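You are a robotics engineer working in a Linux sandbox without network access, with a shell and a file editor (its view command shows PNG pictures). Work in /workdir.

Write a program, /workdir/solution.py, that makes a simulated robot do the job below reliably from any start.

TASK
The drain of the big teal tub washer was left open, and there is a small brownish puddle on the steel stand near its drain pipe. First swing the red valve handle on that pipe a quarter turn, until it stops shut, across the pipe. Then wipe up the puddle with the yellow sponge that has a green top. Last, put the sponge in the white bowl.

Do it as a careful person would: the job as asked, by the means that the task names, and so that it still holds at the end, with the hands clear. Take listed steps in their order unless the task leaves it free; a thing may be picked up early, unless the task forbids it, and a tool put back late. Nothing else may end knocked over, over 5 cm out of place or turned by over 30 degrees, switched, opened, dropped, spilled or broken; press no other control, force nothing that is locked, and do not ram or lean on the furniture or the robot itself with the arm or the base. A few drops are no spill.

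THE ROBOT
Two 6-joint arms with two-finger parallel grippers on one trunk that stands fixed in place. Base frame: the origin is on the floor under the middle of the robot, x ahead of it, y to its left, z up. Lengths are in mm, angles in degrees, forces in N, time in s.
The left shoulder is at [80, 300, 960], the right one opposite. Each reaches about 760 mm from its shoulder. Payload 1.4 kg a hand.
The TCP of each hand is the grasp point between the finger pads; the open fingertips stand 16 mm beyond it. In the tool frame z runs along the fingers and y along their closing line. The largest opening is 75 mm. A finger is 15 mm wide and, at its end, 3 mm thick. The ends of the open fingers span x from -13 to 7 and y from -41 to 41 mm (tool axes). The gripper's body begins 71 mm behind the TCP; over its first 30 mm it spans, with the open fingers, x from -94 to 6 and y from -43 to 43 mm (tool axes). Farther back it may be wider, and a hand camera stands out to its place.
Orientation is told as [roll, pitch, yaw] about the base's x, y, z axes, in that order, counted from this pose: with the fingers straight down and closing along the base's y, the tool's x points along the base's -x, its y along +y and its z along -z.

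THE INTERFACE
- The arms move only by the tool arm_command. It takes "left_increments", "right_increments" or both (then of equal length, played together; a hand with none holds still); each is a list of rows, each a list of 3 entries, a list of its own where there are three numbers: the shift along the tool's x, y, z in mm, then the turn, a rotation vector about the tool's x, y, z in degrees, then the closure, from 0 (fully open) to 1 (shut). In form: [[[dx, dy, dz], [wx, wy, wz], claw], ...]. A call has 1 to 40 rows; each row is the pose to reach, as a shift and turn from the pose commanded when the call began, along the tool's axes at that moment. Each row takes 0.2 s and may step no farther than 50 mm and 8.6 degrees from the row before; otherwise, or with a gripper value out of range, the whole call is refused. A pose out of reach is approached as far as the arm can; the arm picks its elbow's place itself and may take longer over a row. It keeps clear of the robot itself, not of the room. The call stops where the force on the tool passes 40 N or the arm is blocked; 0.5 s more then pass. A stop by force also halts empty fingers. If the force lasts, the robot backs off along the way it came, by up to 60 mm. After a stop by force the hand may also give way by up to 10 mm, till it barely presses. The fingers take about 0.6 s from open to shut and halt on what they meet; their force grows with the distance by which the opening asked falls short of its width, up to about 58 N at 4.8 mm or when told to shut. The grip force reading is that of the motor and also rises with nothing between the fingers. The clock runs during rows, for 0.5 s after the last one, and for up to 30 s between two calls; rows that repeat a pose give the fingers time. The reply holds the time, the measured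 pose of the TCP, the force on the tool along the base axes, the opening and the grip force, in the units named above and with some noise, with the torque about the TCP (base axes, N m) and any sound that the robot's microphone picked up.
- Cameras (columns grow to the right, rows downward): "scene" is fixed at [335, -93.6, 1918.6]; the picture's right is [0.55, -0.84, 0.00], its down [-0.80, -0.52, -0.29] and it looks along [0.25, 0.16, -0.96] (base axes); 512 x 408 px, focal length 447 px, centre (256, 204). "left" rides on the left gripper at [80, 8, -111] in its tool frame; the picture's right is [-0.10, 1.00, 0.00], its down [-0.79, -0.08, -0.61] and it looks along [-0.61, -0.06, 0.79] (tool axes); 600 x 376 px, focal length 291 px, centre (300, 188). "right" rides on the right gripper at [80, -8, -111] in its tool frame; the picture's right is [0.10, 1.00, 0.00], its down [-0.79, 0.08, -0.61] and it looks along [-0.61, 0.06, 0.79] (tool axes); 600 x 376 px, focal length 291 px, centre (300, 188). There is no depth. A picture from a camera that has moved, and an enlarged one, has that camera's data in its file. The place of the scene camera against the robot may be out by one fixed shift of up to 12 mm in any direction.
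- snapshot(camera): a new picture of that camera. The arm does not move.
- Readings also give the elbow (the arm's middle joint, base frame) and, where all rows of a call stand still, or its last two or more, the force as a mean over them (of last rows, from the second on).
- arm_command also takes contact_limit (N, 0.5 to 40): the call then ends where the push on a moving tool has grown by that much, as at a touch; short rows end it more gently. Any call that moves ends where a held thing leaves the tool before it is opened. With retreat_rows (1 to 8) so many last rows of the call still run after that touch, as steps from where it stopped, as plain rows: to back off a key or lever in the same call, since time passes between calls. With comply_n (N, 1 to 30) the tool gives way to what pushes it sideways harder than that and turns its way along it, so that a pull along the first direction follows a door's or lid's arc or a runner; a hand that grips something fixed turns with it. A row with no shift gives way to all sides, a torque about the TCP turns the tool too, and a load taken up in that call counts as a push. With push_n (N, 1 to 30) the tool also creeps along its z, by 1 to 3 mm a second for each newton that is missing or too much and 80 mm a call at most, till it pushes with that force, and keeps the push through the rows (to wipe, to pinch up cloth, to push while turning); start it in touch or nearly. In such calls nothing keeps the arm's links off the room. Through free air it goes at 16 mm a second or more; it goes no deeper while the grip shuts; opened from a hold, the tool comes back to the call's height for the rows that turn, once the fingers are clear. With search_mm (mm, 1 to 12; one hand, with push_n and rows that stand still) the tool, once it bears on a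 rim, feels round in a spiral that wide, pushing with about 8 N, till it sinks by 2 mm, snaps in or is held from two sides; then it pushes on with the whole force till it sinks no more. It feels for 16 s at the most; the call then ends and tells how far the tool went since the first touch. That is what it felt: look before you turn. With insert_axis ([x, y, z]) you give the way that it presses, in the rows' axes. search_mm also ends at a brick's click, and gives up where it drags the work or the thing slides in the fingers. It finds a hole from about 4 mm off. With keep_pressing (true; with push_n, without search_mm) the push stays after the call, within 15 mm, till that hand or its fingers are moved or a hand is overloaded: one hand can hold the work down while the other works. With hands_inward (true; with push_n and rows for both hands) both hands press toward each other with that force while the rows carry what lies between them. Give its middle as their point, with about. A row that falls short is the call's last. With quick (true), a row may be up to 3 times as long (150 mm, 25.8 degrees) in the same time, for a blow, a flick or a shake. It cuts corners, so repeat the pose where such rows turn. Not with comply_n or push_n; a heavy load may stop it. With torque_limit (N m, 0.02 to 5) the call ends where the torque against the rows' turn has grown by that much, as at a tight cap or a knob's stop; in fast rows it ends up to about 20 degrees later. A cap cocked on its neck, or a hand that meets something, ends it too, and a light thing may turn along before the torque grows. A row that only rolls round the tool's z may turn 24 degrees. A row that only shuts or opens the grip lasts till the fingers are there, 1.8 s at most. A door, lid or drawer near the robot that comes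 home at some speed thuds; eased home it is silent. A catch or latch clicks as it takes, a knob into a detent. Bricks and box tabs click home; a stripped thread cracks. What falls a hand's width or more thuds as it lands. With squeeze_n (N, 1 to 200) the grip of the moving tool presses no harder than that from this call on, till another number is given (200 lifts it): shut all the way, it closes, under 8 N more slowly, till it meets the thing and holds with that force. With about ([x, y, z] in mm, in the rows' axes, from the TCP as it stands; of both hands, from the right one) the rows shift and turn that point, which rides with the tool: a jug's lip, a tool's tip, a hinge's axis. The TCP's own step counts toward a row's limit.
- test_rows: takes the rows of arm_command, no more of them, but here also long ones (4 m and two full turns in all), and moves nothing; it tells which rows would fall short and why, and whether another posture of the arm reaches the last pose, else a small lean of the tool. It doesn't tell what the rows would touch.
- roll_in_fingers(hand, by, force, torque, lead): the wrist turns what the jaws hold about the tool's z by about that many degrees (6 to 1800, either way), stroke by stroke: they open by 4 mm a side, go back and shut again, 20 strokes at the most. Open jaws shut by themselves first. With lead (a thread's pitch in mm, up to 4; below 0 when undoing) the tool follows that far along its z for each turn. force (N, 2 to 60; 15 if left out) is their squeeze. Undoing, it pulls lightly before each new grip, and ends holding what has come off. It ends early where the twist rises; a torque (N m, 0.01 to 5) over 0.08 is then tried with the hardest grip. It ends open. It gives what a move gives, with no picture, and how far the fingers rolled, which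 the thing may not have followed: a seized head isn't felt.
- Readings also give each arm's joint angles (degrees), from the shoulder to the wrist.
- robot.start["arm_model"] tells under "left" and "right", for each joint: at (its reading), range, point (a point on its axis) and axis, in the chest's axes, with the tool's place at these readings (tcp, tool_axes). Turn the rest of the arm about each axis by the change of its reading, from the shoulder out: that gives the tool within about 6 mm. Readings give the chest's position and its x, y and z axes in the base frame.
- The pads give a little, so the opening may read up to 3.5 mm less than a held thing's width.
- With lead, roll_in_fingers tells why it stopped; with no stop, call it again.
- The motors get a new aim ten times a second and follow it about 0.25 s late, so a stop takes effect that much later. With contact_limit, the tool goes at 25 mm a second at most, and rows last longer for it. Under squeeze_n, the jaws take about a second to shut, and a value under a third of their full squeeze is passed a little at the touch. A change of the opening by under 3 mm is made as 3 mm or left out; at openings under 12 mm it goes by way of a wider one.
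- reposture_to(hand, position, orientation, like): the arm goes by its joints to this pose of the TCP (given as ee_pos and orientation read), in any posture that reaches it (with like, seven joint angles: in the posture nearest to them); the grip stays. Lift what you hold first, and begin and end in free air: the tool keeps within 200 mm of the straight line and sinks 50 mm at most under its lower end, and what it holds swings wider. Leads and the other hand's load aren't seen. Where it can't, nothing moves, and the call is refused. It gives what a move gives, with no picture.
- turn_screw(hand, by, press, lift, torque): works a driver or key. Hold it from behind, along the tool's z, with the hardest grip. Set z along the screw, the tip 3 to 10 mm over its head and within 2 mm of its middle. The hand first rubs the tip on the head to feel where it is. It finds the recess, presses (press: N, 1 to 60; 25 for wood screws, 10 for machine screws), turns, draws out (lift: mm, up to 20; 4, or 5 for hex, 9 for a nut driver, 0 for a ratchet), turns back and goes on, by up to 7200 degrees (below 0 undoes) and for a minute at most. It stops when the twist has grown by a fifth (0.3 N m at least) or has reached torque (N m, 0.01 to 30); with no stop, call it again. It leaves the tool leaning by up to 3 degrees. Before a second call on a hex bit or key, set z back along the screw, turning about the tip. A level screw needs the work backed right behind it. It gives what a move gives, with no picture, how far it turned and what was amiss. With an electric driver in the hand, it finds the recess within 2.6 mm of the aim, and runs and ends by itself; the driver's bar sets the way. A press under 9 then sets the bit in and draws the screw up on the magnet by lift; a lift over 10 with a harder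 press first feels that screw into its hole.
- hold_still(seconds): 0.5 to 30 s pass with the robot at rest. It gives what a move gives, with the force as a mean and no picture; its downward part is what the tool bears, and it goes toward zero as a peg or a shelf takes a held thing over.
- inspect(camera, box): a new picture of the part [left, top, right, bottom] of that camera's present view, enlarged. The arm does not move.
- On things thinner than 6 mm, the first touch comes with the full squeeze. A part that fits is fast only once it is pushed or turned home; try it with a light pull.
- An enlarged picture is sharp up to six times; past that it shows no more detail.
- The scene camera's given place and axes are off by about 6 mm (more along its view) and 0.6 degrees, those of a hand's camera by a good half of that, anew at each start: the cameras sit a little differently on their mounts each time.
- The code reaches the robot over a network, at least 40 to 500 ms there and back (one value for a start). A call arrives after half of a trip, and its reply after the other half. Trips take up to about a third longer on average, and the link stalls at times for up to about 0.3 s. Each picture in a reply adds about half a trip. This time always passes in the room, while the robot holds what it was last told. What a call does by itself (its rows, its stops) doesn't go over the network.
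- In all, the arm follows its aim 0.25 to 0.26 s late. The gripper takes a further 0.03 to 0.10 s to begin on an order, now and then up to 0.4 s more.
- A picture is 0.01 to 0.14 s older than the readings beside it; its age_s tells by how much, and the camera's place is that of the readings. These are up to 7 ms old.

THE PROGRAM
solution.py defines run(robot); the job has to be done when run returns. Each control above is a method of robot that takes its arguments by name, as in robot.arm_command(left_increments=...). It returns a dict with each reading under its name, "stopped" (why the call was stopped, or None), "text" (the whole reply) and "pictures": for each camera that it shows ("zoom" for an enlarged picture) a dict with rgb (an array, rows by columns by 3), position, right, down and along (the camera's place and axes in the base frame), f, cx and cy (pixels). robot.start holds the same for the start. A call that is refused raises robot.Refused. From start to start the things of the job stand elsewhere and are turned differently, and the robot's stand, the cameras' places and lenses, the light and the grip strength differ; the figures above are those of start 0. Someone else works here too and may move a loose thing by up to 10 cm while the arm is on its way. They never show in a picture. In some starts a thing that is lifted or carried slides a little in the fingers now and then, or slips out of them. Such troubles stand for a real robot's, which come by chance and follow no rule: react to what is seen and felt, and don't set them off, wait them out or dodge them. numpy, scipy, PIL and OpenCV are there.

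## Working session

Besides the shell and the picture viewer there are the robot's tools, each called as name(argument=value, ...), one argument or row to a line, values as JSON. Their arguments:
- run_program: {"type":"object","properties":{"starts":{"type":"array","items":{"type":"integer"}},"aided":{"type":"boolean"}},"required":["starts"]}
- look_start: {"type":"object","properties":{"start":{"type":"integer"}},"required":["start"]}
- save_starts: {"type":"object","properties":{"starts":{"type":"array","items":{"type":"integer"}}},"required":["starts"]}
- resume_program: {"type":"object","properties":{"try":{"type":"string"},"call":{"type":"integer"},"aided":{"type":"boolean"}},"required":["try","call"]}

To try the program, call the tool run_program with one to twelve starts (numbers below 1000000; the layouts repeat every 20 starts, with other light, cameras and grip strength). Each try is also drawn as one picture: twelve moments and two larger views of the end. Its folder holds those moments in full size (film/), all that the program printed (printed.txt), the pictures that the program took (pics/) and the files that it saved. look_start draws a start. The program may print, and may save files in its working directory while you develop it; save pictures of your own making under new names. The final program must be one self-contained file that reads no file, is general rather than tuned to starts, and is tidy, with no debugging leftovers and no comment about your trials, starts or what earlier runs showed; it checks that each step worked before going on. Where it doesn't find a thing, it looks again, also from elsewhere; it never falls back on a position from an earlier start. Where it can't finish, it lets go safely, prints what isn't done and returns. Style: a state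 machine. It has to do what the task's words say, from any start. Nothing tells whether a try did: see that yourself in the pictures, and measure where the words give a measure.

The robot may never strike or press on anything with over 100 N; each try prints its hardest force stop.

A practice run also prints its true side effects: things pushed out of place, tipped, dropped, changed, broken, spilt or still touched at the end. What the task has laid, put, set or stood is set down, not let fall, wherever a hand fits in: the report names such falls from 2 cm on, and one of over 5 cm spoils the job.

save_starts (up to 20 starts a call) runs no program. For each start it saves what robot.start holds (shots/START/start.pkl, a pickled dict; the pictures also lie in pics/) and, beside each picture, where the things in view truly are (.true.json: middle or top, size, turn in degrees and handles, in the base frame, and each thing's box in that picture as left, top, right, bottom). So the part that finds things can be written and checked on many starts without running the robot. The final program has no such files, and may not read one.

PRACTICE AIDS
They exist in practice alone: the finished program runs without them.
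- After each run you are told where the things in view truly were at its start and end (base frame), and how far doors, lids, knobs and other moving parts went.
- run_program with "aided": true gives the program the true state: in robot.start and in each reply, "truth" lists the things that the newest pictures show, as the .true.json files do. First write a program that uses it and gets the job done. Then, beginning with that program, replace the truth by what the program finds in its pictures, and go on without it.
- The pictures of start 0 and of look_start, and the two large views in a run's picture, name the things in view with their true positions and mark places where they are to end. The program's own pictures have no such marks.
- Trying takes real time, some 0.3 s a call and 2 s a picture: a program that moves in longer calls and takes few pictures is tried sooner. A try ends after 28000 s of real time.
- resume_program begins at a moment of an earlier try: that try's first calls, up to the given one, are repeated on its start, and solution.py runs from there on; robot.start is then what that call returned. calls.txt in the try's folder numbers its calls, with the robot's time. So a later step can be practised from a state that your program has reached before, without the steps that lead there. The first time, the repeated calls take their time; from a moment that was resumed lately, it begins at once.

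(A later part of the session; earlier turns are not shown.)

```bash
cd /workdir && cat src/3_find.py
```

```text
# ---------------------------------------------------------------- finding the things

def within_reach(points):
    return np.min([radius_of(points, side) for side in SIDES], 0) < 860


def footprint(outline):
    """Middle, length, width and heading of the smallest rectangle round points on a level plane."""
    middle, (a, b), angle = cv2.minAreaRect(np.float32(outline[:, :2]))
    return np.array(middle), max(a, b), min(a, b), angle if a >= b else angle + 90


def spot_valve(belief, view):
    """Pivot, handle heading and pipe heading of a red bar that sits on a pipe, or None."""
    camera, best, best_score = belief.camera(view), None, 0.2
    swings = np.arange(0, 360, 1.0)
    run = np.linspace(-150, -25, 40)
    for outline in view.patches("red", 20):
        flat = camera.at_height(outline, belief.top + HANDLE_HEIGHT)
        middle, long, wide, heading = footprint(flat)
        if not (40 < long < 80 and wide < 30 and within_reach(flat.mean(0))):
            continue
        for handle in (heading, heading + 180):
            pivot = middle - way(handle)[:2] * (HANDLE_REACH - HANDLE_TAIL) / 2
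            pipes = swings[abs(wrap(swings - handle - 45)) < 65]
            score = np.zeros(len(pipes))
            for sign in (1, -1):
                flank = np.c_[run, 0 * run + sign * PIPE_RADIUS, 0 * run]
                lines = flank @ np.swapaxes(turn(2, pipes), 1, 2) + np.r_[pivot, belief.top + PIPE_HEIGHT]
                evidence, shown = view.edge_evidence(camera.project(lines))
                score += (evidence * shown).mean(1) / 2
            # Beyond the valve the pipe ends in the washer's dark plinth.
            pipe = pipes[score.argmax()]
            probes = np.array([[[x, y, z] for y in range(-90, 31, 10)] for x, z in ((75, 60), (-60, 0))], float)
            pixels = camera.project(probes @ turn(2, pipe).T + np.r_[pivot, belief.top])
            plinth, steel = np.median(view.sample(view.rgb.mean(2), pixels), 1)
            if score.max() > best_score and plinth < 0.85 * steel:
                best, best_score = (pivot, handle, pipe), score.max()
    return best


def spot_sponge(belief, room, view, face, height=SPONGE[2] - 2):
    """Middle and heading of the sponge's upper face, which has this colour, or None."""
    camera, found = belief.camera(view), []
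    for outline in view.patches(face, 60):
        flat = camera.at_height(outline, belief.top + height)
        middle, long, wide, heading = footprint(flat)
        off = abs(long - SPONGE[0]) + abs(wide - SPONGE[1])
        if off < 45 and room.on_stand(flat.mean(0)) and area_of(flat) > 0.6 * long * wide:
            found.append((off, *middle, heading))
    return np.array(min(found)[1:]) if found else None


def shows_load(belief, view, load):
    """Whether a hand's picture shows the sides and the foot of the held sponge where the grasp has them."""
    def edges(pixels):
        return np.r_[pixels.min(0), pixels[:, 0].max()]
    expected = edges(belief.camera(view, in_tool_frame=True).project(load[:, :3]))
    return any(abs(edges(outline) - expected).max() < 38 for outline in view.patches("yellow", 1500))


def spot_spills(belief, room, view, smallest):
    """Outlines (base frame) of the brownish patches on the stand near the pipe, the largest first."""
    camera, found = belief.camera(view), []
    for outline in view.patches("brown", 6):
        flat = camera.at_height(outline, belief.top)
        x, y, _ = room.local(flat.mean(0))
        near_pipe = room.on_stand(flat.mean(0)) and 25 < abs(y) and np.hypot(x, y) < 330
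        if near_pipe and smallest < area_of(flat) < 15000 and view.sees(outline).mean() > 0.5:
            found.append(flat)
    return sorted(found, key=area_of, reverse=True)


def rim_scores(belief, view, middle, half, step):
    """Places on a square grid, and how well a circle like the bowl's rim shows round each."""
    camera = belief.camera(view)
    x, y = grid(*[np.arange(-half, half + 0.1, step)] * 2)
    centres = np.c_[middle[0] + x, middle[1] + y, 0 * x + belief.top + BOWL_HEIGHT]
    blur = max(0.8, 0.45 * max(step, 3) * camera.focal / length(centres.mean(0) - camera.position))
    scores = []
    for part in np.array_split(centres, 1 + len(centres) // 8000):
        evidence, shown = view.edge_evidence(camera.project(part[:, None] + RIM), blur)
        scores.append((evidence * shown).sum(1) / np.maximum(shown.sum(1), 0.5 * len(RIM)))
    return centres, np.concatenate(scores)


def bowl_candidates(belief, room, view, count=3):
    """The places on the stand that look most like the bowl."""
    centres, scores = rim_scores(belief, view, room.world([100, 250, 0]), 520, 4.0)
    scores *= room.on_stand(centres, 25) & within_reach(centres)
    for _ in range(count):
        best = centres[scores.argmax()]
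        yield best
        scores *= length(centres - best) > 60


def spot_bowl(belief, view, around):
    """Middle of the rim of a white bowl close to a place, or None."""
    for half, step in ((30, 3.0), (4, 0.5)):
        centres, scores = rim_scores(belief, view, around, half, step)
        around = centres[scores.argmax()]
    pixels = belief.camera(view).project(around + 0.85 * RIM - 8 * UP)
    shown = view.sees(pixels)
    if shown.mean() < 0.3:
        return None
    wall = np.percentile(view.sample(view.rgb, pixels)[shown], 75, axis=0)
    is_white = np.ptp(wall) < 0.25 * wall.max() and wall.mean() > 0.6 * np.median(view.rgb[view.hidden == 0])
    spot_bowl.last = (round(float(scores.max()), 2), wall, np.median(view.rgb[view.hidden == 0]), round(shown.mean(), 2))  # DEV
    return around if scores.max() > 0.36 and is_white else None


# ---------------------------------------------------------------- what the arms must keep clear of

def box_distance(points, low, high):
    off = np.abs(points - (np.add(low, high) / 2)) - np.subtract(high, low) / 2
    return length(np.maximum(off, 0)) + np.minimum(off.max(-1), 0)


def drum_distance(points, centre, radius, height):
    side, above = length(points[..., :2] - centre[:2]) - radius, points[..., 2] - height
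    return np.hypot(np.maximum(side, 0), np.maximum(above, 0)) + np.minimum(np.maximum(side, above), 0)


def rod_distance(points, start, end, radius):
    line = np.subtract(end, start, dtype=float)
    share = np.clip((points - start) @ line / (line @ line), 0, 1)
    return length(points - start - share[..., None] * line) - radius


class Room:
    """The work place in its own frame: origin on the stand under the valve, x along the pipe to the tub."""

    FRONT, BACK = -160.0, 410.0
    STAND = ([FRONT, -700, -40], [BACK, 1300, 0])
    PLINTH = ([52, -292, 0], [BACK, 50, 62])
    # Keep-out zones: the washer's plinth, the cabinet and its handle, the tablets, the pump, the beakers.
    ZONES = [PLINTH, ([168, 322, 0], [BACK, 528, 290]), ([128, 345, 90], [170, 378, 225]),
             ([150, 213, 0], [BACK, 247, 15]), ([150, 590, 0], [BACK, 1000, 340]), ([-106, 644, 0], [-34, 846, 100])]
    TUB = (np.array([217.0, -120.0]), 155.0, 320.0)

    def __init__(self, belief, heading):
        self.belief, self.heading = belief, heading
        self.bowl_stands = self.sponge_lies = False

    @property
    def handle_angle(self):
        """0 with the valve handle along the pipe, SHUT with it across."""
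        return wrap(self.belief["valve"][2] - self.heading)

    def local(self, points):
        return (points - self.belief.place("valve")) @ turn(2, self.heading)

    def world(self, points):
        return np.asarray(points, float) @ turn(2, self.heading).T + self.belief.place("valve")

    def on_stand(self, points, margin=0.0):
        """Whether these places lie over the free part of the stand's top."""
        flat = self.local(points) * [1, 1, 0]
        free = (flat[..., 0] > self.FRONT + margin) & (flat[..., 0] < self.BACK - margin)
        for low, high in self.ZONES[:2]:
            free &= box_distance(flat + UP, low, high) > margin
        return free

    def distances(self, points, skip=()):
        """Distance from each point to the nearest obstacle; skip may name stand, handle, sponge and the bowl's inside."""
        local = self.local(points)
        found = [box_distance(local, *zone) for zone in self.ZONES] + [drum_distance(local, *self.TUB)]
        bend = [-PIPE_LENGTH, 0, PIPE_HEIGHT]
        found += [rod_distance(local, bend, end, PIPE_RADIUS) for end in ([50, 0, PIPE_HEIGHT], [-PIPE_LENGTH, 0, -200])]
        found.append(rod_distance(local, [0, 0, PIPE_HEIGHT], [0, 0, HANDLE_HEIGHT - 12], 10))
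        if "stand" not in skip:
            found.append(box_distance(local, *self.STAND))
        if "handle" not in skip:
            tip = HANDLE_REACH * way(self.handle_angle)
            found.append(rod_distance(local, HANDLE_HEIGHT * UP, tip + HANDLE_HEIGHT * UP, 7))
        if self.bowl_stands:
            found.append(bowl_distance(points - self.belief.place("bowl"), hollow="inside" in skip))
        if self.sponge_lies and "sponge" not in skip:
            found.append(sponge_distance(points, self.belief.place("sponge"), self.belief["sponge"][2]))
        return np.min(found, 0)

    def gaps(self, side, q, opening, load=None, skip=()):
        """Clearance of each sphere of the arm."""
        centres, radii = arm_spheres(side, q, opening, load)
        return self.distances(centres, skip) - radii


def sponge_distance(points, foot, heading):
    half = SPONGE / 2
    return box_distance((points - foot) @ turn(2, heading), [-half[0], -half[1], 0], [half[0], half[1], SPONGE[2]])


def bowl_distance(points, hollow):
    """Distance to a bowl that stands at the origin."""
    if not hollow:
        return drum_distance(points, np.zeros(2), np.interp(points[..., 2], [0, BOWL_HEIGHT], [50, BOWL_RIM + 1]), BOWL_HEIGHT)
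    section = np.stack([length(points[..., :2]), 0 * points[..., 0], points[..., 2]], -1)
    wall = [[0, 0, 3], [BOWL_FLOOR, 0, 4], [56, 0, 24], [BOWL_RIM - 1, 0, BOWL_HEIGHT - 2]]
    return np.min([rod_distance(section, a, b, 2.5) for a, b in zip(wall, wall[1:])], 0)
```

```bash
cd /workdir && cat src/4_arm.py src/5_plan.py
```

```text
# ---------------------------------------------------------------- moving an arm

def travel(side, path):
    """The tool's shifts and turns from each set of joint angles to the next."""
    tcp, axes = forward(side, path)
    return length(np.diff(tcp, axis=0)), length(to_rotvec(axes[1:] @ np.swapaxes(axes[:-1], 1, 2)))


def levers(side, q):
    """The TCP's shift for one degree of each joint."""
    return 100 * (forward(side, q + 0.01 * np.eye(6))[0] - forward(side, q)[0])


def between(start, end, count):
    """So many evenly spaced steps that lead from start to end."""
    return np.linspace(start, end, int(max(1, np.ceil(count))) + 1)[1:]


class Arm:
    """One arm. Its methods take and give true joint angles: the readings plus their estimated errors.

    The joints are springs with friction. So the aim that is sent leads the target by the friction,
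    by the sag, and by the give under the force that the tool is to exert.
    """

    FRICTION = np.array([0.2, 0.88, 0.48, 0.38, 0.33, 0.32])
    SAG = np.array([0, 0, 0.38, -0.19, 0, 0])
    STIFFNESS = np.radians([80e3, 80e3, 80e3, 10e3, 10e3, 10e3])

    def __init__(self, robot, side, belief):
        self.robot, self.side, self.belief = robot, side, belief
        self.claw = 0.0
        self.grasp = None
        self.read(robot.start)
        self.start_afresh(aim_known=False)

    def start_afresh(self, aim_known):
        self.aim, self.target, self.aim_known = self.read_q.copy(), self.read_q.copy(), aim_known
        self.lead, self.push = np.zeros(6), np.zeros(3)

    def read(self, reply):
        sign, raw = SIDES[self.side], reply[self.side + "_joint angles"]
        self.read_q = np.array([-sign * raw[0], raw[1], raw[3], raw[4], -sign * (raw[5] - 90), -sign * raw[6]])
        self.opening = reply[self.side + "_grip_width"]
        self.reply = reply

    @property
    def q(self):
        return self.read_q + self.belief[self.side]

    @property
    def pose(self):
        return forward(self.side, self.q)

    @property
    def goal(self):
        """Where the arm was last told to be."""
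        return self.target + self.belief[self.side]

    @property
    def miss(self):
        """From where the tool is to where it should be."""
        return forward(self.side, self.target)[0] - forward(self.side, self.read_q)[0]

    @property
    def load(self):
        return None if self.grasp is None else self.grasp.spheres

    def give(self, q, push):
        """By how much the joints yield when the tool exerts this force."""
        return np.degrees(levers(self.side, q)) @ push / self.STIFFNESS

    def send(self, aims, **options):
        """Play joint-angle aims as rows; tells whether all of them ran."""
        aims = np.vstack([self.aim, aims])
        shifts, swings = travel(self.side, aims)
        aims = np.vstack([between(a, b, max(shift / 44, swing / 7.5))
                          for a, b, shift, swing in zip(aims, aims[1:], shifts, swings)])
        for first in range(0, len(aims), 40):
            tcp, axes = forward(self.side, self.aim)
            part = aims[first:first + 40]
            rows = [[((p - tcp) @ axes).tolist(), to_rotvec(axes.T @ r).tolist(), self.claw]
                    for p, r in zip(*forward(self.side, part))]
            self.read(self.robot.arm_command(**{self.side + "_increments": rows}, **options))
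            self.aim = part[-1]
            if "left the tool" in (self.reply["stopped"] or ""):
                self.grasp = None
            if self.reply["stopped"] or "out of reach" in self.reply["text"]:
                self.start_afresh(aim_known=False)
                return False
        return True

    def follow(self, path, speed=120.0, push=(0, 0, 0), **options):
        """Go through joint angles at this speed (mm/s) while the tool's force changes evenly to push."""
        self.renew_aim()
        targets = [self.target]
        for goal in np.atleast_2d(path) - self.belief[self.side]:
            shifts, swings = travel(self.side, np.linspace(targets[-1], goal, 21))
            targets += list(between(targets[-1], goal, max(100 * shifts.max() / speed, 240 * swings.max() / speed)))
        if speed > 60:
            targets[-1:] = [targets[-2] + share * (targets[-1] - targets[-2]) for share in (0.6, 0.9, 1)]
        targets += [targets[-1]] * int(length(push - self.push) / 2.5 + 2 - len(targets))
        aims = []
        for target, force in zip(targets[1:], between(self.push, push, len(targets) - 1)):
            self.lead = np.clip(self.lead + 8 * (target - self.target), -self.FRICTION, self.FRICTION)
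            self.target, self.push = target, force
            aims.append(target + self.lead - self.SAG + self.give(target, force))
        return self.send(np.clip(aims, JOINT_RANGE[:, 0] + 1, JOINT_RANGE[:, 1] - 1), **options)

    def renew_aim(self):
        """After a stop the robot's own aim is not known: give it a new one where the arm is."""
        if not self.aim_known:
            self.start_afresh(aim_known=True)
            tcp, axes = forward(self.side, self.read_q)
            angles = Rotation.from_matrix(axes @ attitude(0, 0).T).as_euler("xyz", degrees=True)
            try:
                self.read(self.robot.reposture_to(hand=self.side, position=tcp.tolist(), orientation=angles.tolist(),
                                                  like=self.reply[self.side + "_joint angles"]))
            except self.robot.Refused:
                self.aim_known = False

    def grip(self, opening, **options):
        self.renew_aim()
        self.claw = float(np.clip(1 - opening / WIDEST, 0, 1))
        self.send([self.aim] * 3, **options)

    def slide(self, shift, speed=50.0):
        self.renew_aim()
        return self.follow(shifted(self.side, self.goal, shift), speed)

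    def picture(self):
        """A picture of the hand's camera, once the hand has come to rest, with the fingers and their load masked out."""
        self.read(self.robot.hold_still(seconds=0.5))
        view = View(self.robot.snapshot(camera=self.side)["pictures"][self.side], self.side)
        view.q, view.opening = self.read_q.copy(), self.opening
        camera = self.belief.camera(view, in_tool_frame=True)
        for sign in (1, -1):
            outer, inner, slanted = finger_edges(self.opening, sign)
            view.hide(camera.project(np.vstack([outer[:2], slanted[:2]])), 5)
            view.hide(camera.project(np.vstack([outer[1:], inner[1:], slanted[1:]])), 6)
        view.hide(camera.project(np.array([[7, y, z] for y in (-66, 66) for z in (-56, -90)])), 6)
        if self.grasp is not None:
            view.hide(camera.project(self.load[:, :3]), 14)
        self.belief.loosen(self.side, Belief.JOINT_PLAY)
        return view

# ---------------------------------------------------------------- planning

FORK, FORK_RADIUS, FORK_OPENING = np.array([-1.0, 0.0, 1.0]), 29.0, 36.0
SPONGE_EDGE = polyline(SHAPES["yellow"][np.r_[:16, 0]] * [1, 1, 0], 14)


class Grasp:
    """How the sponge sits in a hand that took it by its long sides, so far behind its middle."""

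    def __init__(self, tilt, behind, height):
        self.lying = attitude(0, tilt).T
        self.foot = self.lying @ [behind, 0, -height]
        points = np.vstack([SPONGE_EDGE, SPONGE_EDGE + SPONGE[2] * UP]) @ self.lying.T + self.foot
        self.spheres = np.c_[points, np.zeros(len(points))]
        self.width = None

    def carry(self, side, places, heading, pitch=0.0):
        """Joint angles, and reach to spare, that bring the middle of the sponge's foot to these places."""
        axes = turn(2, heading) @ turn(1, pitch) @ self.lying.T
        return inverse(side, places - axes @ self.foot, axes)


def cheapest(costs, extra_cost, count=150):
    """Index of the best candidate, once a costly extra term is added for the cheapest few; or None."""
    best, lowest = None, np.inf
    for i in np.argsort(costs)[:count]:
        if costs[i] >= lowest:
            break
        total = costs[i] + extra_cost(i)
        if total < lowest:
            best, lowest = i, total
    return best


def shortfall(value, wanted, least):
    """A cost that grows as a value falls below what is wanted, and is infinite below the least."""
    return np.where(value < least, np.inf, np.maximum(wanted - value, 0))


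def plan_route(room, arm, goal):
    """Waypoints from the arm's present goal to a new one, lifted as far as is needed to keep clear."""
    start = arm.goal
    lifts = [(start - first * SHOULDER, goal - second * SHOULDER)
             for first, second in sorted(zip(*grid(*[[0, 2, 4, 8, 14, 22, 32]] * 2)), key=sum)]
    routes = [[up, down, goal] for up, down in lifts]
    routes += [[up, np.r_[start[0], TUCKED], np.r_[goal[0], TUCKED], down, goal] for up, down in lifts]
    for route in routes:
        path = np.vstack([start] + [between(a, b, abs(b - a).max()) for a, b in zip([start] + route, route)])
        gaps = room.gaps(arm.side, path, arm.opening, arm.load).min(1)
        run = np.r_[0, np.cumsum(travel(arm.side, path)[0])]
        needed = np.minimum(gaps[0] + 0.1 * run, gaps[-1] + 0.1 * (run[-1] - run)).clip(None, 22) - 2
        if (gaps >= needed).all() and (path[:, 1] > JOINT_RANGE[1, 0]).all():
            return route
    raise Trouble("there is no clear way for the arm")


def plan_look(room, arm, point, distance, swing, roll):
    """Joint angles that point the fingers at a place from this far, as steeply as they can; or None."""
    off, tilt, back = grid(np.arange(-40, 41, 10), np.arange(15, 66, 5), distance * np.array([1, 1.3, 1.7]))
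    axes = attitude(bearing(point - arm_root(arm.side)) + swing + off, tilt, roll)
    q, spare = inverse(arm.side, point - back[:, None] * axes[..., 2], axes)
    costs = tilt + 0.5 * abs(off) + 30 * back / distance + shortfall(spare, 20, 8)
    best = cheapest(costs, lambda i: shortfall(room.gaps(arm.side, q[i], WIDEST).min(), 35, 18), 250)
    return None if best is None else q[best]


def plan_aside(room, arm, poses, camera, spots):
    """Of these joint angles, the earlier ones preferred, those that hide the fewest spots from a camera."""
    centres, radii = arm_spheres(arm.side, poses, arm.opening, arm.load)
    hidden = sum((rod_distance(centres, spot, camera.position, 25) < radii).any(-1) for spot in spots)
    costs = 30 * hidden + abs(poses - poses[0]).sum(1)
    if arm.grasp is not None:
        costs += 60 * ~room.on_stand(forward(arm.side, poses)[0], 45)
    best = cheapest(costs, lambda i: 2 * shortfall(room.gaps(arm.side, poses[i], arm.opening, arm.load).min(), 22, 10))
    if best is None:
        raise Trouble("the arm has no room to step aside")
    return poses[best]


def plan_swing(room, arm):
    """Joint angles that fork the valve handle and carry it round, and the handle's angle at each.

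    The fingers cannot stand upright this far out, so the hand both turns and rolls to keep the
    pads along the handle.
    """
    first, share = room.handle_angle, np.linspace(0, 1, 19)
    angles = first + share * (SHUT - 10 - first)
    start, end, tilt, rise, ahead = [values[:, None] for values in grid(
        np.arange(-40, 31, 10), np.arange(-70, 11, 10), np.arange(32, 77, 4), [-12, -6, 0], [0, 12, 22])]
    headings, tilts = start + share * (end - start), tilt + share * rise
    across = np.radians(headings - (first - ahead + share * (SHUT - 8 - first + ahead)))
    rolls = np.degrees(np.arctan2(np.sin(across), np.cos(across) * np.cos(np.radians(tilts))))
    axes = attitude(room.heading + headings, tilts, rolls)
    q, spare = inverse(arm.side, room.world(FORK_RADIUS * way(angles) + HANDLE_HEIGHT * UP) - axes @ FORK, axes)
    costs = tilts.mean(1) + 0.2 * abs(rolls).mean(1) + 0.3 * ahead[:, 0] + 0.1 * abs(rolls[:, 0])

    def crowding(i):
        entering = room.gaps(arm.side, q[i, 0], FORK_OPENING, skip=["handle"]).min()
        return 3 * shortfall(min(entering, room.gaps(arm.side, q[i], 18, skip=["handle"]).min()), 7, 0)
    best = cheapest(costs + shortfall(spare.min(1), 14, 6), crowding, 300)
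    if best is None:
        raise Trouble("the valve handle cannot be reached")
    return q[best], angles


def grasp_options(room, side, reach):
    """Tilt, distance behind the middle, height and cost of the ways to hold the sponge.

    The cheap ones can bring the sponge's middle as far from the arm's root as reach.
    """
    tilt, behind, height = grid(np.arange(24, 55, 2), np.arange(0, 29, 4), [21, 24])
    tilt += (height - 21) / 2
    farthest = arm_root(side) * [1, 1, 0] + np.c_[reach - behind, 0 * tilt, room.belief.top + height]
    spare = inverse(side, farthest, attitude(0, tilt))[1]
    return tilt, behind, height, 0.5 * abs(tilt - 42) + 0.5 * behind + (height - 21) + 1.5 * np.maximum(12 - spare, 0)


def plan_grasp(room, arm, reach, lenient):
    """Joint angles for taking the sponge where it lies, and the grasp; None if there is no good one."""
    options = grasp_options(room, arm.side, reach)
    flip, skew, index = grid([0, 180], [-5, 0, 5], range(len(options[0])))
    tilt, behind, height, costs = [values[index.astype(int)] for values in options]
    headings = room.belief["sponge"][2] + flip
    q, spare = inverse(arm.side, room.belief.place("sponge") + height[:, None] * UP - behind[:, None] * way(headings),
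                       attitude(headings + skew, tilt))
    costs = np.where(lenient or costs < costs.min() + 20, costs + abs(skew) + shortfall(spare, 14, 5), np.inf)

    def crowding(i):
        beside = room.gaps(arm.side, q[i], WIDEST, skip=["sponge", "stand"]).min()
        above = room.gaps(arm.side, q[i], WIDEST, skip=["sponge"]).min()
        return shortfall(beside, 12, 3 if lenient else 6) + shortfall(above, 5, 2.5)
    best = cheapest(costs, crowding, 600)
    return None if best is None else (q[best], Grasp(tilt[best], behind[best], height[best]))


def shift_goals(room, arm, reach):
    """Shifts and twists that would leave the sponge well placed for a grasp, and their costs."""
    middle, heading = room.belief.place("sponge"), room.belief["sponge"][2]
    x, y, twist = grid(np.arange(-140, 141, 20), np.arange(-140, 141, 20), np.arange(-60, 61, 15))
    shift = np.c_[x, y, 0 * x]
    headings = bearing(middle + shift - arm_root(arm.side))
    headings += wrap(heading + twist - headings, 180)
    tilt, behind, height, costs = grasp_options(room, arm.side, reach)
    usual = np.where(tilt <= 52, costs, np.inf).argmin()
    q, spare = inverse(arm.side, middle + shift + height[usual] * UP - behind[usual] * way(headings),
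                       attitude(headings, tilt[usual]))
    costs = 0.3 * length(shift) + 0.25 * abs(twist) + 1.5 * np.maximum(22 - spare, 0)
    costs += 0.15 * np.maximum(100 - length(middle + shift - room.belief.place("puddle")), 0)
    for i in np.flatnonzero(costs < costs.min() + 70):
        share = np.linspace(0, 1, 5)
        edges = (middle + share[:, None] * shift[i])[:, None] + SPONGE_EDGE @ turn(2, -heading - share * twist[i])
        passing = room.distances(edges + SPONGE[2] * UP, ["stand", "sponge"]).min(1)
        beside = room.gaps(arm.side, q[i], WIDEST, skip=["sponge", "stand"]).min()
        if passing.min() > min(10, passing[0] - 1) and room.on_stand(middle + shift[i], 45):
            yield costs[i] + 1.5 * max(22 - beside, 0), shift[i], twist[i]


def plan_shift(room, arm, reach):
    """Joint angles, and the opening, for pressing on the sponge's top and dragging it to a better place.

    Two fingertips side by side can also twist it. Far out the hand has to lie so flat that it must
    roll its camera clear of the stand, and then only the lower finger presses.
    """
    middle, heading = room.belief.place("sponge", SPONGE[2]), room.belief["sponge"][2]
    out, share = bearing(middle - arm_root(arm.side)), np.linspace(0, 1, 6)
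    swing, tilt, roll, back = [values[:, None] for values in grid(
        np.arange(-50, 51, 10), np.arange(36, 77, 4), [-45, 0, 45], [0, 14])]
    opening = np.where(roll == 0, 48.0, WIDEST)
    tip = [7, 0, 16] - np.sign(roll)[..., None] * [0, WIDEST / 2 + 2, 0]
    offset = -back * way(out + wrap(heading - out, 180))
    goals, best, lowest = sorted(shift_goals(room, arm, reach), key=lambda goal: goal[0]), None, np.inf
    for goal_cost, shift, twist in goals[:120]:
        if goal_cost >= lowest:
            break
        axes = attitude(out + swing + share * twist, tilt, roll)
        spots = middle + share[:, None] * shift + np.einsum("sij,nj->nsi", turn(2, share * twist), offset)
        q, spare = inverse(arm.side, spots - (axes @ tip[..., None])[..., 0], axes)
        costs = (0.3 * abs(tilt - 48) + 0.4 * back + np.where(roll == 0, 0, np.inf if twist else 15))[:, 0]
        costs += shortfall(spare.min(1), 12, 6)

        def crowding(i):
            return 1.5 * shortfall(room.gaps(arm.side, q[i], opening[i, 0], skip=["sponge"]).min(), 16, 7)
        i = cheapest(costs, crowding, 40)
        if i is not None and goal_cost + costs[i] + crowding(i) < lowest:
            best, lowest = (q[i], opening[i, 0]), goal_cost + costs[i] + crowding(i)
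    return best


def plan_wipe(room, arm, spill):
    """Joint angles for rubbing the sponge to and fro, lane by lane, over the points of a spill."""
    out = bearing(spill.mean(0) - arm_root(arm.side))
    flat = spill @ turn(2, out)
    middle, (long, wide, _) = (flat.min(0) + flat.max(0)) / 2, np.ptp(flat, axis=0)
    half, side = max(25, long / 2 - 8), max(6, wide / 2 - 8)
    lanes = np.linspace(-side, side, int(np.ceil(2 * side / 26)) + 1)
    along, across = np.array([(x, y) for y in lanes for x in (-half, half)] + [(-half, side)]).T
    swing, short = [values[:, None] for values in grid(np.arange(-40, 41, 10), np.arange(0, half + 50, 4))]
    along = along - short * np.where(along > 0, 1, 0.5)
    corners = middle + np.stack([along, across + 0 * along, 0 * along], -1)
    corners = np.concatenate([np.linspace(corners[:, :-1], corners[:, 1:], 4, False, axis=2).reshape(len(swing), -1, 3),
                              corners[:, -1:]], 1)
    q, spare = arm.grasp.carry(arm.side, corners @ turn(2, -out), out + swing)
    costs = (0.3 * abs(swing) + short)[:, 0] + shortfall(spare.min(1), 10, 5)

    def crowding(i):
        return 3 * shortfall(room.gaps(arm.side, q[i, ::2], arm.opening, arm.load, ["stand"]).min(), 15, 3)
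    best = cheapest(costs, crowding)
    if best is None:
        raise Trouble("the puddle cannot be reached")
    return q[best]


def plan_rest(room, arm):
    """Joint angles that stand the sponge on a free place close by."""
    tcp, axes = forward(arm.side, arm.goal)
    x, y, swing = grid(np.arange(-200, 201, 20), np.arange(-200, 201, 20), [-20, 0, 20])
    below = tcp + axes @ arm.grasp.foot
    places = np.c_[below[0] + x, below[1] + y, 0 * x + room.belief.top]
    q, spare = arm.grasp.carry(arm.side, places, bearing(places - arm_root(arm.side)) + swing)
    costs = np.where(room.on_stand(places, 60), 0.2 * np.hypot(x, y) + 0.2 * abs(swing) + shortfall(spare, 30, 8), np.inf)
    best = cheapest(costs, lambda i: 2 * shortfall(room.gaps(arm.side, q[i], WIDEST, arm.load, ["stand"]).min(), 25, 8), 600)
    if best is None:
        raise Trouble("there is no free place for the sponge")
    return q[best]


def plan_release(room, arm):
    """Joint angles that hold the sponge as low as it can be over the middle of the bowl."""
    floor = room.belief.place("bowl")
    out = bearing(floor - arm_root(arm.side))
    swing, pitch, short, height = grid(np.arange(-45, 46, 15), np.arange(-18, 25, 3), [0, 4, 8, 14], np.arange(14, 51, 2))
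    places = floor - short[:, None] * way(out) + height[:, None] * UP
    places -= (turn(2, out + swing) @ turn(1, pitch) @ UP - UP) * SPONGE[2] / 2
    q, spare = arm.grasp.carry(arm.side, places, out + swing, pitch)
    costs = np.maximum(height, 3 * height - 64) + 0.7 * short + 0.2 * abs(pitch) + 0.05 * abs(swing) + shortfall(spare, 10, 4)

    def crowding(i):
        hand = min(room.gaps(arm.side, q[i], opening, skip=["inside"]).min() for opening in (arm.opening, WIDEST))
        load = room.gaps(arm.side, q[i], arm.opening, arm.load, ["inside"]).min()
        return 2 * shortfall(hand, 6, 2) + 0.8 * shortfall(load, 0, -8)
    best = cheapest(costs, crowding, 4000)
    if best is None:
        raise Trouble("the bowl cannot be reached")
    return q[best]
```

```bash
cd /workdir && cat src/6_job.py
```

```text
# ---------------------------------------------------------------- the job

State = enum.Enum("State", "CLEAR_VIEW FIND_VALVE SHUT_VALVE CHECK_VALVE FIND_PUDDLE FIND_SPONGE SHIFT_SPONGE "
                           "GRASP_SPONGE WIPE CHECK_STAND FIND_BOWL PUT_IN_BOWL CHECK_BOWL RECOVER DONE")


class Job:
    """The state machine. Each state is a method that returns the next state."""

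    MOST_VISITS = 10
    SQUEEZE, WIPING_PUSH, DRAGGING_PUSH = 15, 4, 3
    CARRYING_HEIGHT = BOWL_HEIGHT + 22

    def __init__(self, robot):
        self.robot, self.belief = robot, Belief()
        self.arms = {side: Arm(robot, side, self.belief) for side in SIDES}
        self.room = self.arm = self.overview = self.spill = None
        self.visits = collections.Counter()
        self.calibrated, self.fingers_fitted = set(), set()
        self.valve_shut = self.wiped = self.in_bowl = False

    def run(self):
        state = State.CLEAR_VIEW
        while state is not State.DONE and self.visits[state] < self.MOST_VISITS:
            self.visits[state] += 1
            try:
                state = getattr(self, state.name.lower())()
            except (Trouble, self.robot.Refused) as trouble:
                print(f"{state.name}: {trouble}")
                state = State.RECOVER
        if state is not State.DONE:
            try:
                self.recover()
            except (Trouble, self.robot.Refused) as trouble:
                print(f"The arms stay where they are: {trouble}")
        steps = {"shutting the valve": self.valve_shut, "wiping up the puddle": self.wiped,
                 "putting the sponge in the bowl": self.in_bowl}
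        left = [step for step, done in steps.items() if not done]
        print("Not done: " + ", ".join(left) if left else "All done.")

    # -------- looking

    def scene(self, around=None, span=200.0):
        """A picture of the scene camera, or of so many mm round a place, with the arms masked out."""
        if around is None:
            view = self.overview = View(self.robot.snapshot(camera="scene")["pictures"]["scene"], "scene")
        else:
            camera, size = self.belief.camera(self.overview), np.array(self.overview.hidden.shape[::-1])
            half = min(0.5, span / 2 * camera.focal / camera.depth(around) / size[1]) * size
            middle = np.clip(camera.project(around), half, size - half)
            box = [int(value) for value in np.r_[middle - half, middle + half]]
            view = View(self.robot.inspect(camera="scene", box=box)["pictures"]["zoom"], "scene", self.overview.gain)
        camera = self.belief.camera(view)
        for arm in self.arms.values():
            centres, radii = arm_spheres(arm.side, arm.q, arm.opening, arm.load)
            for pixel, radius in zip(camera.project(centres), (radii + 10) * camera.focal / camera.depth(centres)):
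                cv2.circle(view.hidden, (int(pixel[0]), int(pixel[1])), int(radius), 1, -1)
        return view

    def closer(self, view, point, span):
        """An enlarged picture of a place that the scene camera shows; a hand's picture serves as it is."""
        return self.scene(point, span) if view.source == "scene" else view

    def picture(self, arm):
        """A picture of a hand's camera, with the bowl masked out where it stands before the sponge."""
        view, belief = arm.picture(), self.belief
        if self.room is not None and self.room.bowl_stands:
            camera, foot = belief.camera(view), belief.place("bowl")
            bowl = foot + np.vstack([RIM + BOWL_HEIGHT * UP, 0.7 * RIM])
            bowl = bowl[camera.depth(bowl) > 10]
            if len(bowl) > 2 and length(foot - camera.position) < length(belief.place("sponge") - camera.position):
                view.hide(camera.project(bowl), 8)
        return view

    def views(self):
        """Pictures to search in: the scene, the scene with the arms elsewhere, then the hands' cameras."""
        yield self.scene()
        free = [arm for arm in self.arms.values() if arm.grasp is None]
        for swivel in (-30, 70):
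            for arm in free:
                self.move(arm, np.r_[swivel * SIDES[arm.side], TUCKED], 220)
            yield self.scene()
        for arm in free:
            for swivel in (45, 10, -25):
                self.move(arm, np.r_[swivel * SIDES[arm.side], LOOKOUT], 220)
                yield arm.picture()
            self.park(arm)

    def search(self, locate, name):
        if not any(locate(view) for view in self.views()):
            raise Trouble(f"the {name} is nowhere to be seen")

    def locate_valve(self, view):
        belief, found = self.belief, spot_valve(self.belief, view)
        if found is None:
            return False
        pivot, handle, pipe = found
        belief.restart("valve", [*pivot, handle])
        if not belief.observe(self.closer(view, belief.place("valve", HANDLE_HEIGHT), 180), "red"):
            return False
        self.room = Room(belief, pipe)
        return True

    def locate_puddle(self, view):
        belief, room = self.belief, self.room
        spills = spot_spills(belief, room, view, 200)
        if spills:
            view = self.closer(view, spills[0].mean(0), 300)
            spills = spot_spills(belief, room, view, 200)
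        if not spills:
            return False
        middle = spills[0].mean(0)
        belief.restart("puddle", middle[:2])
        belief.shapes["brown"] = self.spill = (spills[0] - middle)[::8]
        return belief.observe(view, "brown")

    def locate_sponge(self, view):
        belief, room = self.belief, self.room
        for face in ("green", "yellow"):
            found = spot_sponge(belief, room, view, face)
            if found is not None:
                belief.restart_sponge(found, face)
                close = self.closer(view, belief.place("sponge", SPONGE[2]), 180)
                room.sponge_lies = True
                return any(belief.observe(each, *belief.sponge_colours) for each in (close, view))
        return False

    def locate_bowl(self, view):
        for candidate in bowl_candidates(self.belief, self.room, view):
            close = self.closer(view, candidate, 240)
            centre = spot_bowl(self.belief, close, candidate)
            if centre is not None and self.belief.observe_bowl(close, centre):
                self.room.bowl_stands = True
                return True
        return False

    def study(self, arm, name, viewpoints):
        """Look at the valve or the sponge from some distances, swings and rolls; tells whether the last look fits."""
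        belief, views, seen = self.belief, [], False
        puddle_intact = ("brown" in belief.shapes and not self.visits[State.WIPE]
                         and length(belief.place("sponge") - belief.place("puddle")) > 110)
        for viewpoint in viewpoints:
            goal = plan_look(self.room, arm, belief.place(name, HANDLE_HEIGHT if name == "valve" else 15), *viewpoint)
            if goal is None:
                continue
            self.move(arm, goal)
            views.append(self.picture(arm))
            seen = belief.observe(views[-1], "red")
            if puddle_intact:
                belief.observe(views[-1], "brown")
            if name == "sponge":
                seen = belief.observe(views[-1], *belief.sponge_colours)
        if views and arm.side not in self.fingers_fitted and belief.fit_fingers(views):
            self.fingers_fitted.add(arm.side)
        return seen

    def calibrate(self, arm, viewpoints):
        """Find an arm's errors anew from how its camera shows the valve; tells whether that worked."""
        self.belief.restart(arm.side)
        self.calibrated.add(arm.side)
        return self.study(arm, "valve", viewpoints)

    def sponge_in_place(self, arm):
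        """A last look at the sponge from just above it."""
        self.belief.loosen("sponge", [3, 3, 2])
        return self.belief.observe(self.picture(arm), *self.belief.sponge_colours)

    def bowl_in_place(self, hand_view):
        """A last look at the bowl from just above it."""
        rim = self.belief.place("bowl", BOWL_HEIGHT)
        found = [spot_bowl(self.belief, view, rim) for view in (hand_view, self.scene(rim, 240))]
        return any(centre is not None and length(centre - rim) < 10 for centre in found)

    # -------- moving

    def nearest_arm(self, *names):
        places = np.array([self.belief.place(name) for name in names])
        return self.arms[min(SIDES, key=lambda side: radius_of(places, side).max())]

    @property
    def reach(self):
        """How far out the sponge still has to be carried."""
        bowl, puddle = [radius_of(self.belief.place(name), self.arm.side) for name in ("bowl", "puddle")]
        return max(bowl - 30, 0 if self.wiped else puddle + 8)

    def go(self, arm, path, speed, push=(0, 0, 0)):
        if not arm.follow(path, speed, push):
            raise Trouble(arm.reply["stopped"] or "the arm fell short of its goal")

    def move(self, arm, goal, speed=170.0):
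        arm.renew_aim()
        self.go(arm, goal if self.room is None else plan_route(self.room, arm, goal), speed)

    def park(self, arm):
        """Fold an arm up where it hides nothing of the work place."""
        poses = np.array([np.r_[swivel * SIDES[arm.side], TUCKED] for swivel in (25, *range(-35, 100, 10))])
        goal = poses[0]
        if self.room is not None:
            spots = self.room.world(np.c_[tuple(grid([-120, -20, 80], np.arange(0, 561, 80), [0]))])
            goal = plan_aside(self.room, arm, poses, self.belief.camera(self.overview), spots)
        if abs(arm.goal - goal).max() > 5:
            self.move(arm, goal, 220)

    def raised(self, arm, q, height):
        """Joint angles lifted, if need be, until the hand and its load are so high over the stand."""
        centres, radii = arm_spheres(arm.side, q, arm.opening, arm.load)
        return shifted(arm.side, q, max(0, self.belief.top + height - (centres[:, 2] - radii).min()) * UP)

    def step_aside(self, arm, place, radius, height=0):
        """Swing an arm out of the scene camera's line of sight to a place."""
        arm.renew_aim()
        swivel, lift = grid([0, *range(-48, 49, 4)], [0, 2, 5, 9])
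        poses = self.raised(arm, arm.goal, height) + swivel[:, None] * SWIVEL - lift[:, None] * SHOULDER
        spots = np.vstack([place, place + radius * way(np.arange(0, 360, 45))])
        self.move(arm, plan_aside(self.room, arm, poses, self.belief.camera(self.overview), spots), 120)

    def check_hold(self, view=None):
        """Make sure that the sponge is still in the fingers, and well so: by feel, and in the hand's picture if given."""
        arm = self.arm
        if arm.grasp is None or arm.opening < 2:
            arm.grasp = None
            raise Trouble("the sponge has slipped out")
        slid = arm.opening < 0.5 * arm.grasp.width or not (view is None or shows_load(self.belief, view, arm.load))
        if slid and self.visits[State.GRASP_SPONGE] < 4:
            raise Trouble("the sponge has slid in the fingers")

    def release(self, arm):
        """Let go of the sponge and draw the hand back."""
        arm.grip(WIDEST)
        arm.grasp, arm.aim_known = None, False
        arm.slide(55 * UP - 12 * arm.pose[1][:, 2])

    # -------- the states

    def clear_view(self):
        for arm in self.arms.values():
            tcp, axes = arm.pose
            self.go(arm, inverse(arm.side, np.r_[tcp[:2], max(tcp[2], 975)], axes @ turn(1, -10))[0], 120)
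            self.park(arm)
        return State.FIND_VALVE

    def find_valve(self):
        """Find the valve, and the other things so as to keep clear of them."""
        self.search(self.locate_valve, "valve")
        for arm in self.arms.values():
            self.park(arm)
        view = self.scene()
        for locate in (self.locate_sponge, self.locate_bowl, self.locate_puddle):
            locate(view)
        self.arm = self.nearest_arm("valve")
        if not self.calibrate(self.arm, [(220, 20, -20), (150, -20, 20), (90, 0, 0)]):
            raise Trouble("the hand's camera does not show the valve handle")
        if abs(self.room.handle_angle) < 5:
            # A handle that stands fully open shows the pipe's heading better than the pipe does.
            self.room.heading += self.room.handle_angle
        return State.SHUT_VALVE

    def shut_valve(self):
        """Fork the handle, swing it round, and pull ever harder until it goes no farther."""
        arm, room, belief = self.arm, self.room, self.belief
        start = plan_swing(room, arm)[0][0]
        arm.grip(FORK_OPENING)
        self.move(arm, shifted(arm.side, start, 10 * UP - 24 * forward(arm.side, start)[1][:, 2]), 100)
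        if not belief.observe(self.picture(arm), "red"):
            raise Trouble("the valve handle is not before the fingers")
        path, angles = plan_swing(room, arm)
        start = path[0]
        self.move(arm, shifted(arm.side, start, 8 * UP - 20 * forward(arm.side, start)[1][:, 2]), 60)
        self.go(arm, start, 40)
        arm.grip(13)
        pulls = way(room.heading + np.maximum(angles, SHUT) - 90)
        for part in np.array_split(np.arange(len(path)), 4):
            self.go(arm, path[part], 45, 6 * pulls[part[-1]])
            if arm.opening < 13.7 and length(arm.miss) > 14:
                raise Trouble("the fingers have missed the valve handle")
        reached = np.inf
        for force in range(9, 28, 3):
            tcp, axes = arm.pose
            before, reached = reached, bearing(room.local(tcp + axes @ FORK))
            at_stop = reached < SHUT - 22 or (reached < SHUT + 7 and before - reached < 1.2)
            if at_stop or not arm.follow(path[-1], push=force * pulls[-1]):
                break
        arm.follow(arm.q)
        arm.grip(FORK_OPENING)
        arm.aim_known = False
        arm.slide(6 * UP - 30 * arm.pose[1][:, 2])
        arm.slide(25 * UP - 15 * arm.pose[1][:, 2], 80)
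        arm.grip(WIDEST)
        belief["valve"][2] = room.heading + np.clip(reached, SHUT, 0)
        belief.loosen("valve", [0, 0, 25])
        return State.CHECK_VALVE

    def check_valve(self):
        if not self.study(self.arm, "valve", [(110, 0, 0)]):
            raise Trouble("the valve handle is not where it should be")
        self.valve_shut = self.room.handle_angle < SHUT + (2.5 if self.visits[State.SHUT_VALVE] < 2 else 4.5)
        return State.FIND_PUDDLE if self.valve_shut else State.SHUT_VALVE

    def find_puddle(self):
        self.park(self.arm)
        self.search(self.locate_puddle, "puddle")
        return State.FIND_SPONGE

    def find_sponge(self):
        self.park(self.arm)
        self.search(self.locate_bowl, "bowl")
        self.search(self.locate_sponge, "sponge")
        arm = self.arm = self.nearest_arm("sponge", "puddle", "bowl")
        if arm.side not in self.calibrated:
            self.calibrate(arm, [(280, 0, -20), (200, 10, 20)])
        if not self.study(arm, "sponge", [(210, -20, -20), (130, 15, 15)]):
            self.calibrated.discard(arm.side)
            return State.FIND_SPONGE
        lenient = self.visits[State.SHIFT_SPONGE] >= 3
        return State.GRASP_SPONGE if plan_grasp(self.room, arm, self.reach, lenient) else State.SHIFT_SPONGE

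    def shift_sponge(self):
        """Turn and drag a sponge that cannot be taken as it lies."""
        arm, plan = self.arm, plan_shift(self.room, self.arm, self.reach)
        if plan is None:
            return State.GRASP_SPONGE
        path, opening = plan
        planned = self.belief.place("sponge")
        arm.grip(opening)
        self.move(arm, shifted(arm.side, path[0], 25 * UP), 120)
        if self.sponge_in_place(arm) and length(self.belief.place("sponge") - planned) < 8:
            self.go(arm, path[0], 40)
            self.go(arm, path[0], 40, -self.DRAGGING_PUSH * UP)
            self.go(arm, path, 45, -self.DRAGGING_PUSH * UP)
            self.go(arm, arm.goal, 40)
            arm.slide(40 * UP)
        arm.grip(WIDEST)
        return State.FIND_SPONGE

    def grasp_sponge(self):
        arm, room, belief = self.arm, self.room, self.belief
        planned = np.full(3, np.inf)
        for _ in range(4):
            plan = plan_grasp(room, arm, self.reach, lenient=True)
            if plan is None:
                raise Trouble("the sponge cannot be taken where it lies")
            q, grasp = plan
            if length(belief.place("sponge") - planned) < 6:
                break
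            planned = belief.place("sponge")
            self.move(arm, shifted(arm.side, q, 45 * UP), 120)
            if not self.sponge_in_place(arm):
                return State.FIND_SPONGE
        self.move(arm, shifted(arm.side, q, 32 * UP), 60)
        self.go(arm, q, 40)
        if arm.miss[2] < -7:
            raise Trouble("a finger has landed on something")
        arm.grip(0, squeeze_n=self.SQUEEZE)
        if arm.opening < 8:
            raise Trouble("the fingers have missed the sponge")
        arm.grasp, grasp.width, room.sponge_lies = grasp, arm.opening, False
        arm.slide(22 * UP)
        self.check_hold()
        if self.wiped:
            return State.FIND_BOWL
        return State.CHECK_STAND if self.visits[State.WIPE] else State.WIPE

    def wipe(self):
        arm, push = self.arm, -self.WIPING_PUSH * UP
        path = plan_wipe(self.room, arm, self.belief.place("puddle") + self.spill)
        self.move(arm, shifted(arm.side, path[0], 18 * UP), 100)
        self.check_hold(arm.picture())
        self.go(arm, path[0], 40)
        self.go(arm, path[0], 40, push)
        self.go(arm, path, 55, push)
        self.go(arm, arm.goal, 40)
        arm.slide(22 * UP)
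        self.check_hold()
        return State.CHECK_STAND

    def check_stand(self):
        """Look for what is left of the puddle; a part that cannot be seen counts as left."""
        belief, place = self.belief, self.belief.place("puddle")
        radius = length(belief.shapes["brown"]).max()
        self.step_aside(self.arm, place, radius + 10)
        self.check_hold()
        view, outline = self.scene(place, 260), belief.corners("brown")
        spills = [spill for spill in spot_spills(belief, self.room, view, 10) if length(spill - place).min() < radius + 20]
        left = np.vstack(spills + [outline[~view.sees(belief.expected(view, "brown"))]])
        self.wiped = not len(left)
        if self.wiped or self.visits[State.WIPE] >= 6:
            return State.FIND_BOWL
        self.spill = left - place
        return State.WIPE

    def find_bowl(self):
        self.step_aside(self.arm, self.belief.place("bowl", BOWL_HEIGHT), BOWL_RIM, self.CARRYING_HEIGHT)
        self.search(self.locate_bowl, "bowl")
        return State.PUT_IN_BOWL

    def put_in_bowl(self):
        arm = self.arm
        self.check_hold()
        q = plan_release(self.room, arm)
        self.move(arm, self.raised(arm, q, self.CARRYING_HEIGHT), 110)
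        view = arm.picture()
        self.check_hold(view)
        if not self.bowl_in_place(view) and self.visits[State.PUT_IN_BOWL] < 3:
            return State.FIND_BOWL
        self.go(arm, q, 35)
        if arm.miss[2] < -14 and self.visits[State.PUT_IN_BOWL] < 5:
            print("The sponge has caught on the bowl's rim.")
            self.go(arm, self.raised(arm, q, self.CARRYING_HEIGHT), 50)
            return State.FIND_BOWL
        self.release(arm)
        return State.CHECK_BOWL

    def check_bowl(self):
        belief = self.belief
        self.park(self.arm)
        self.search(self.locate_bowl, "bowl")
        rim = belief.place("bowl", BOWL_HEIGHT)
        view = self.scene(rim, 240)
        outlines = view.patches("green", 60) + view.patches("yellow", 60)
        flats = [belief.camera(view).at_height(outline, rim[2]) for outline in outlines]
        inside = [flat for flat in flats if length(flat - rim).max() < BOWL_RIM + 6]
        self.in_bowl = sum(map(area_of, inside)) > 0.4 * SPONGE[0] * SPONGE[1]
        return State.DONE if self.in_bowl else State.FIND_SPONGE

    def recover(self):
        """Set the sponge down if it is held, draw the hand clear, and go on with the first step still open."""
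        arm = self.arm
        if arm is not None and arm.grasp is not None:
            q = plan_rest(self.room, arm)
            self.move(arm, shifted(arm.side, q, 30 * UP), 100)
            self.go(arm, q, 35)
            self.release(arm)
        elif arm is not None:
            arm.grip(min(WIDEST, arm.opening + 20))
            arm.slide(40 * UP - 20 * arm.pose[1][:, 2])
            arm.grip(WIDEST)
        for arm in self.arms.values():
            self.park(arm)
        if not self.valve_shut:
            return State.FIND_VALVE
        return State.FIND_SPONGE if self.visits[State.FIND_SPONGE] else State.FIND_PUDDLE


def run(robot):
    Job(robot).run()
```

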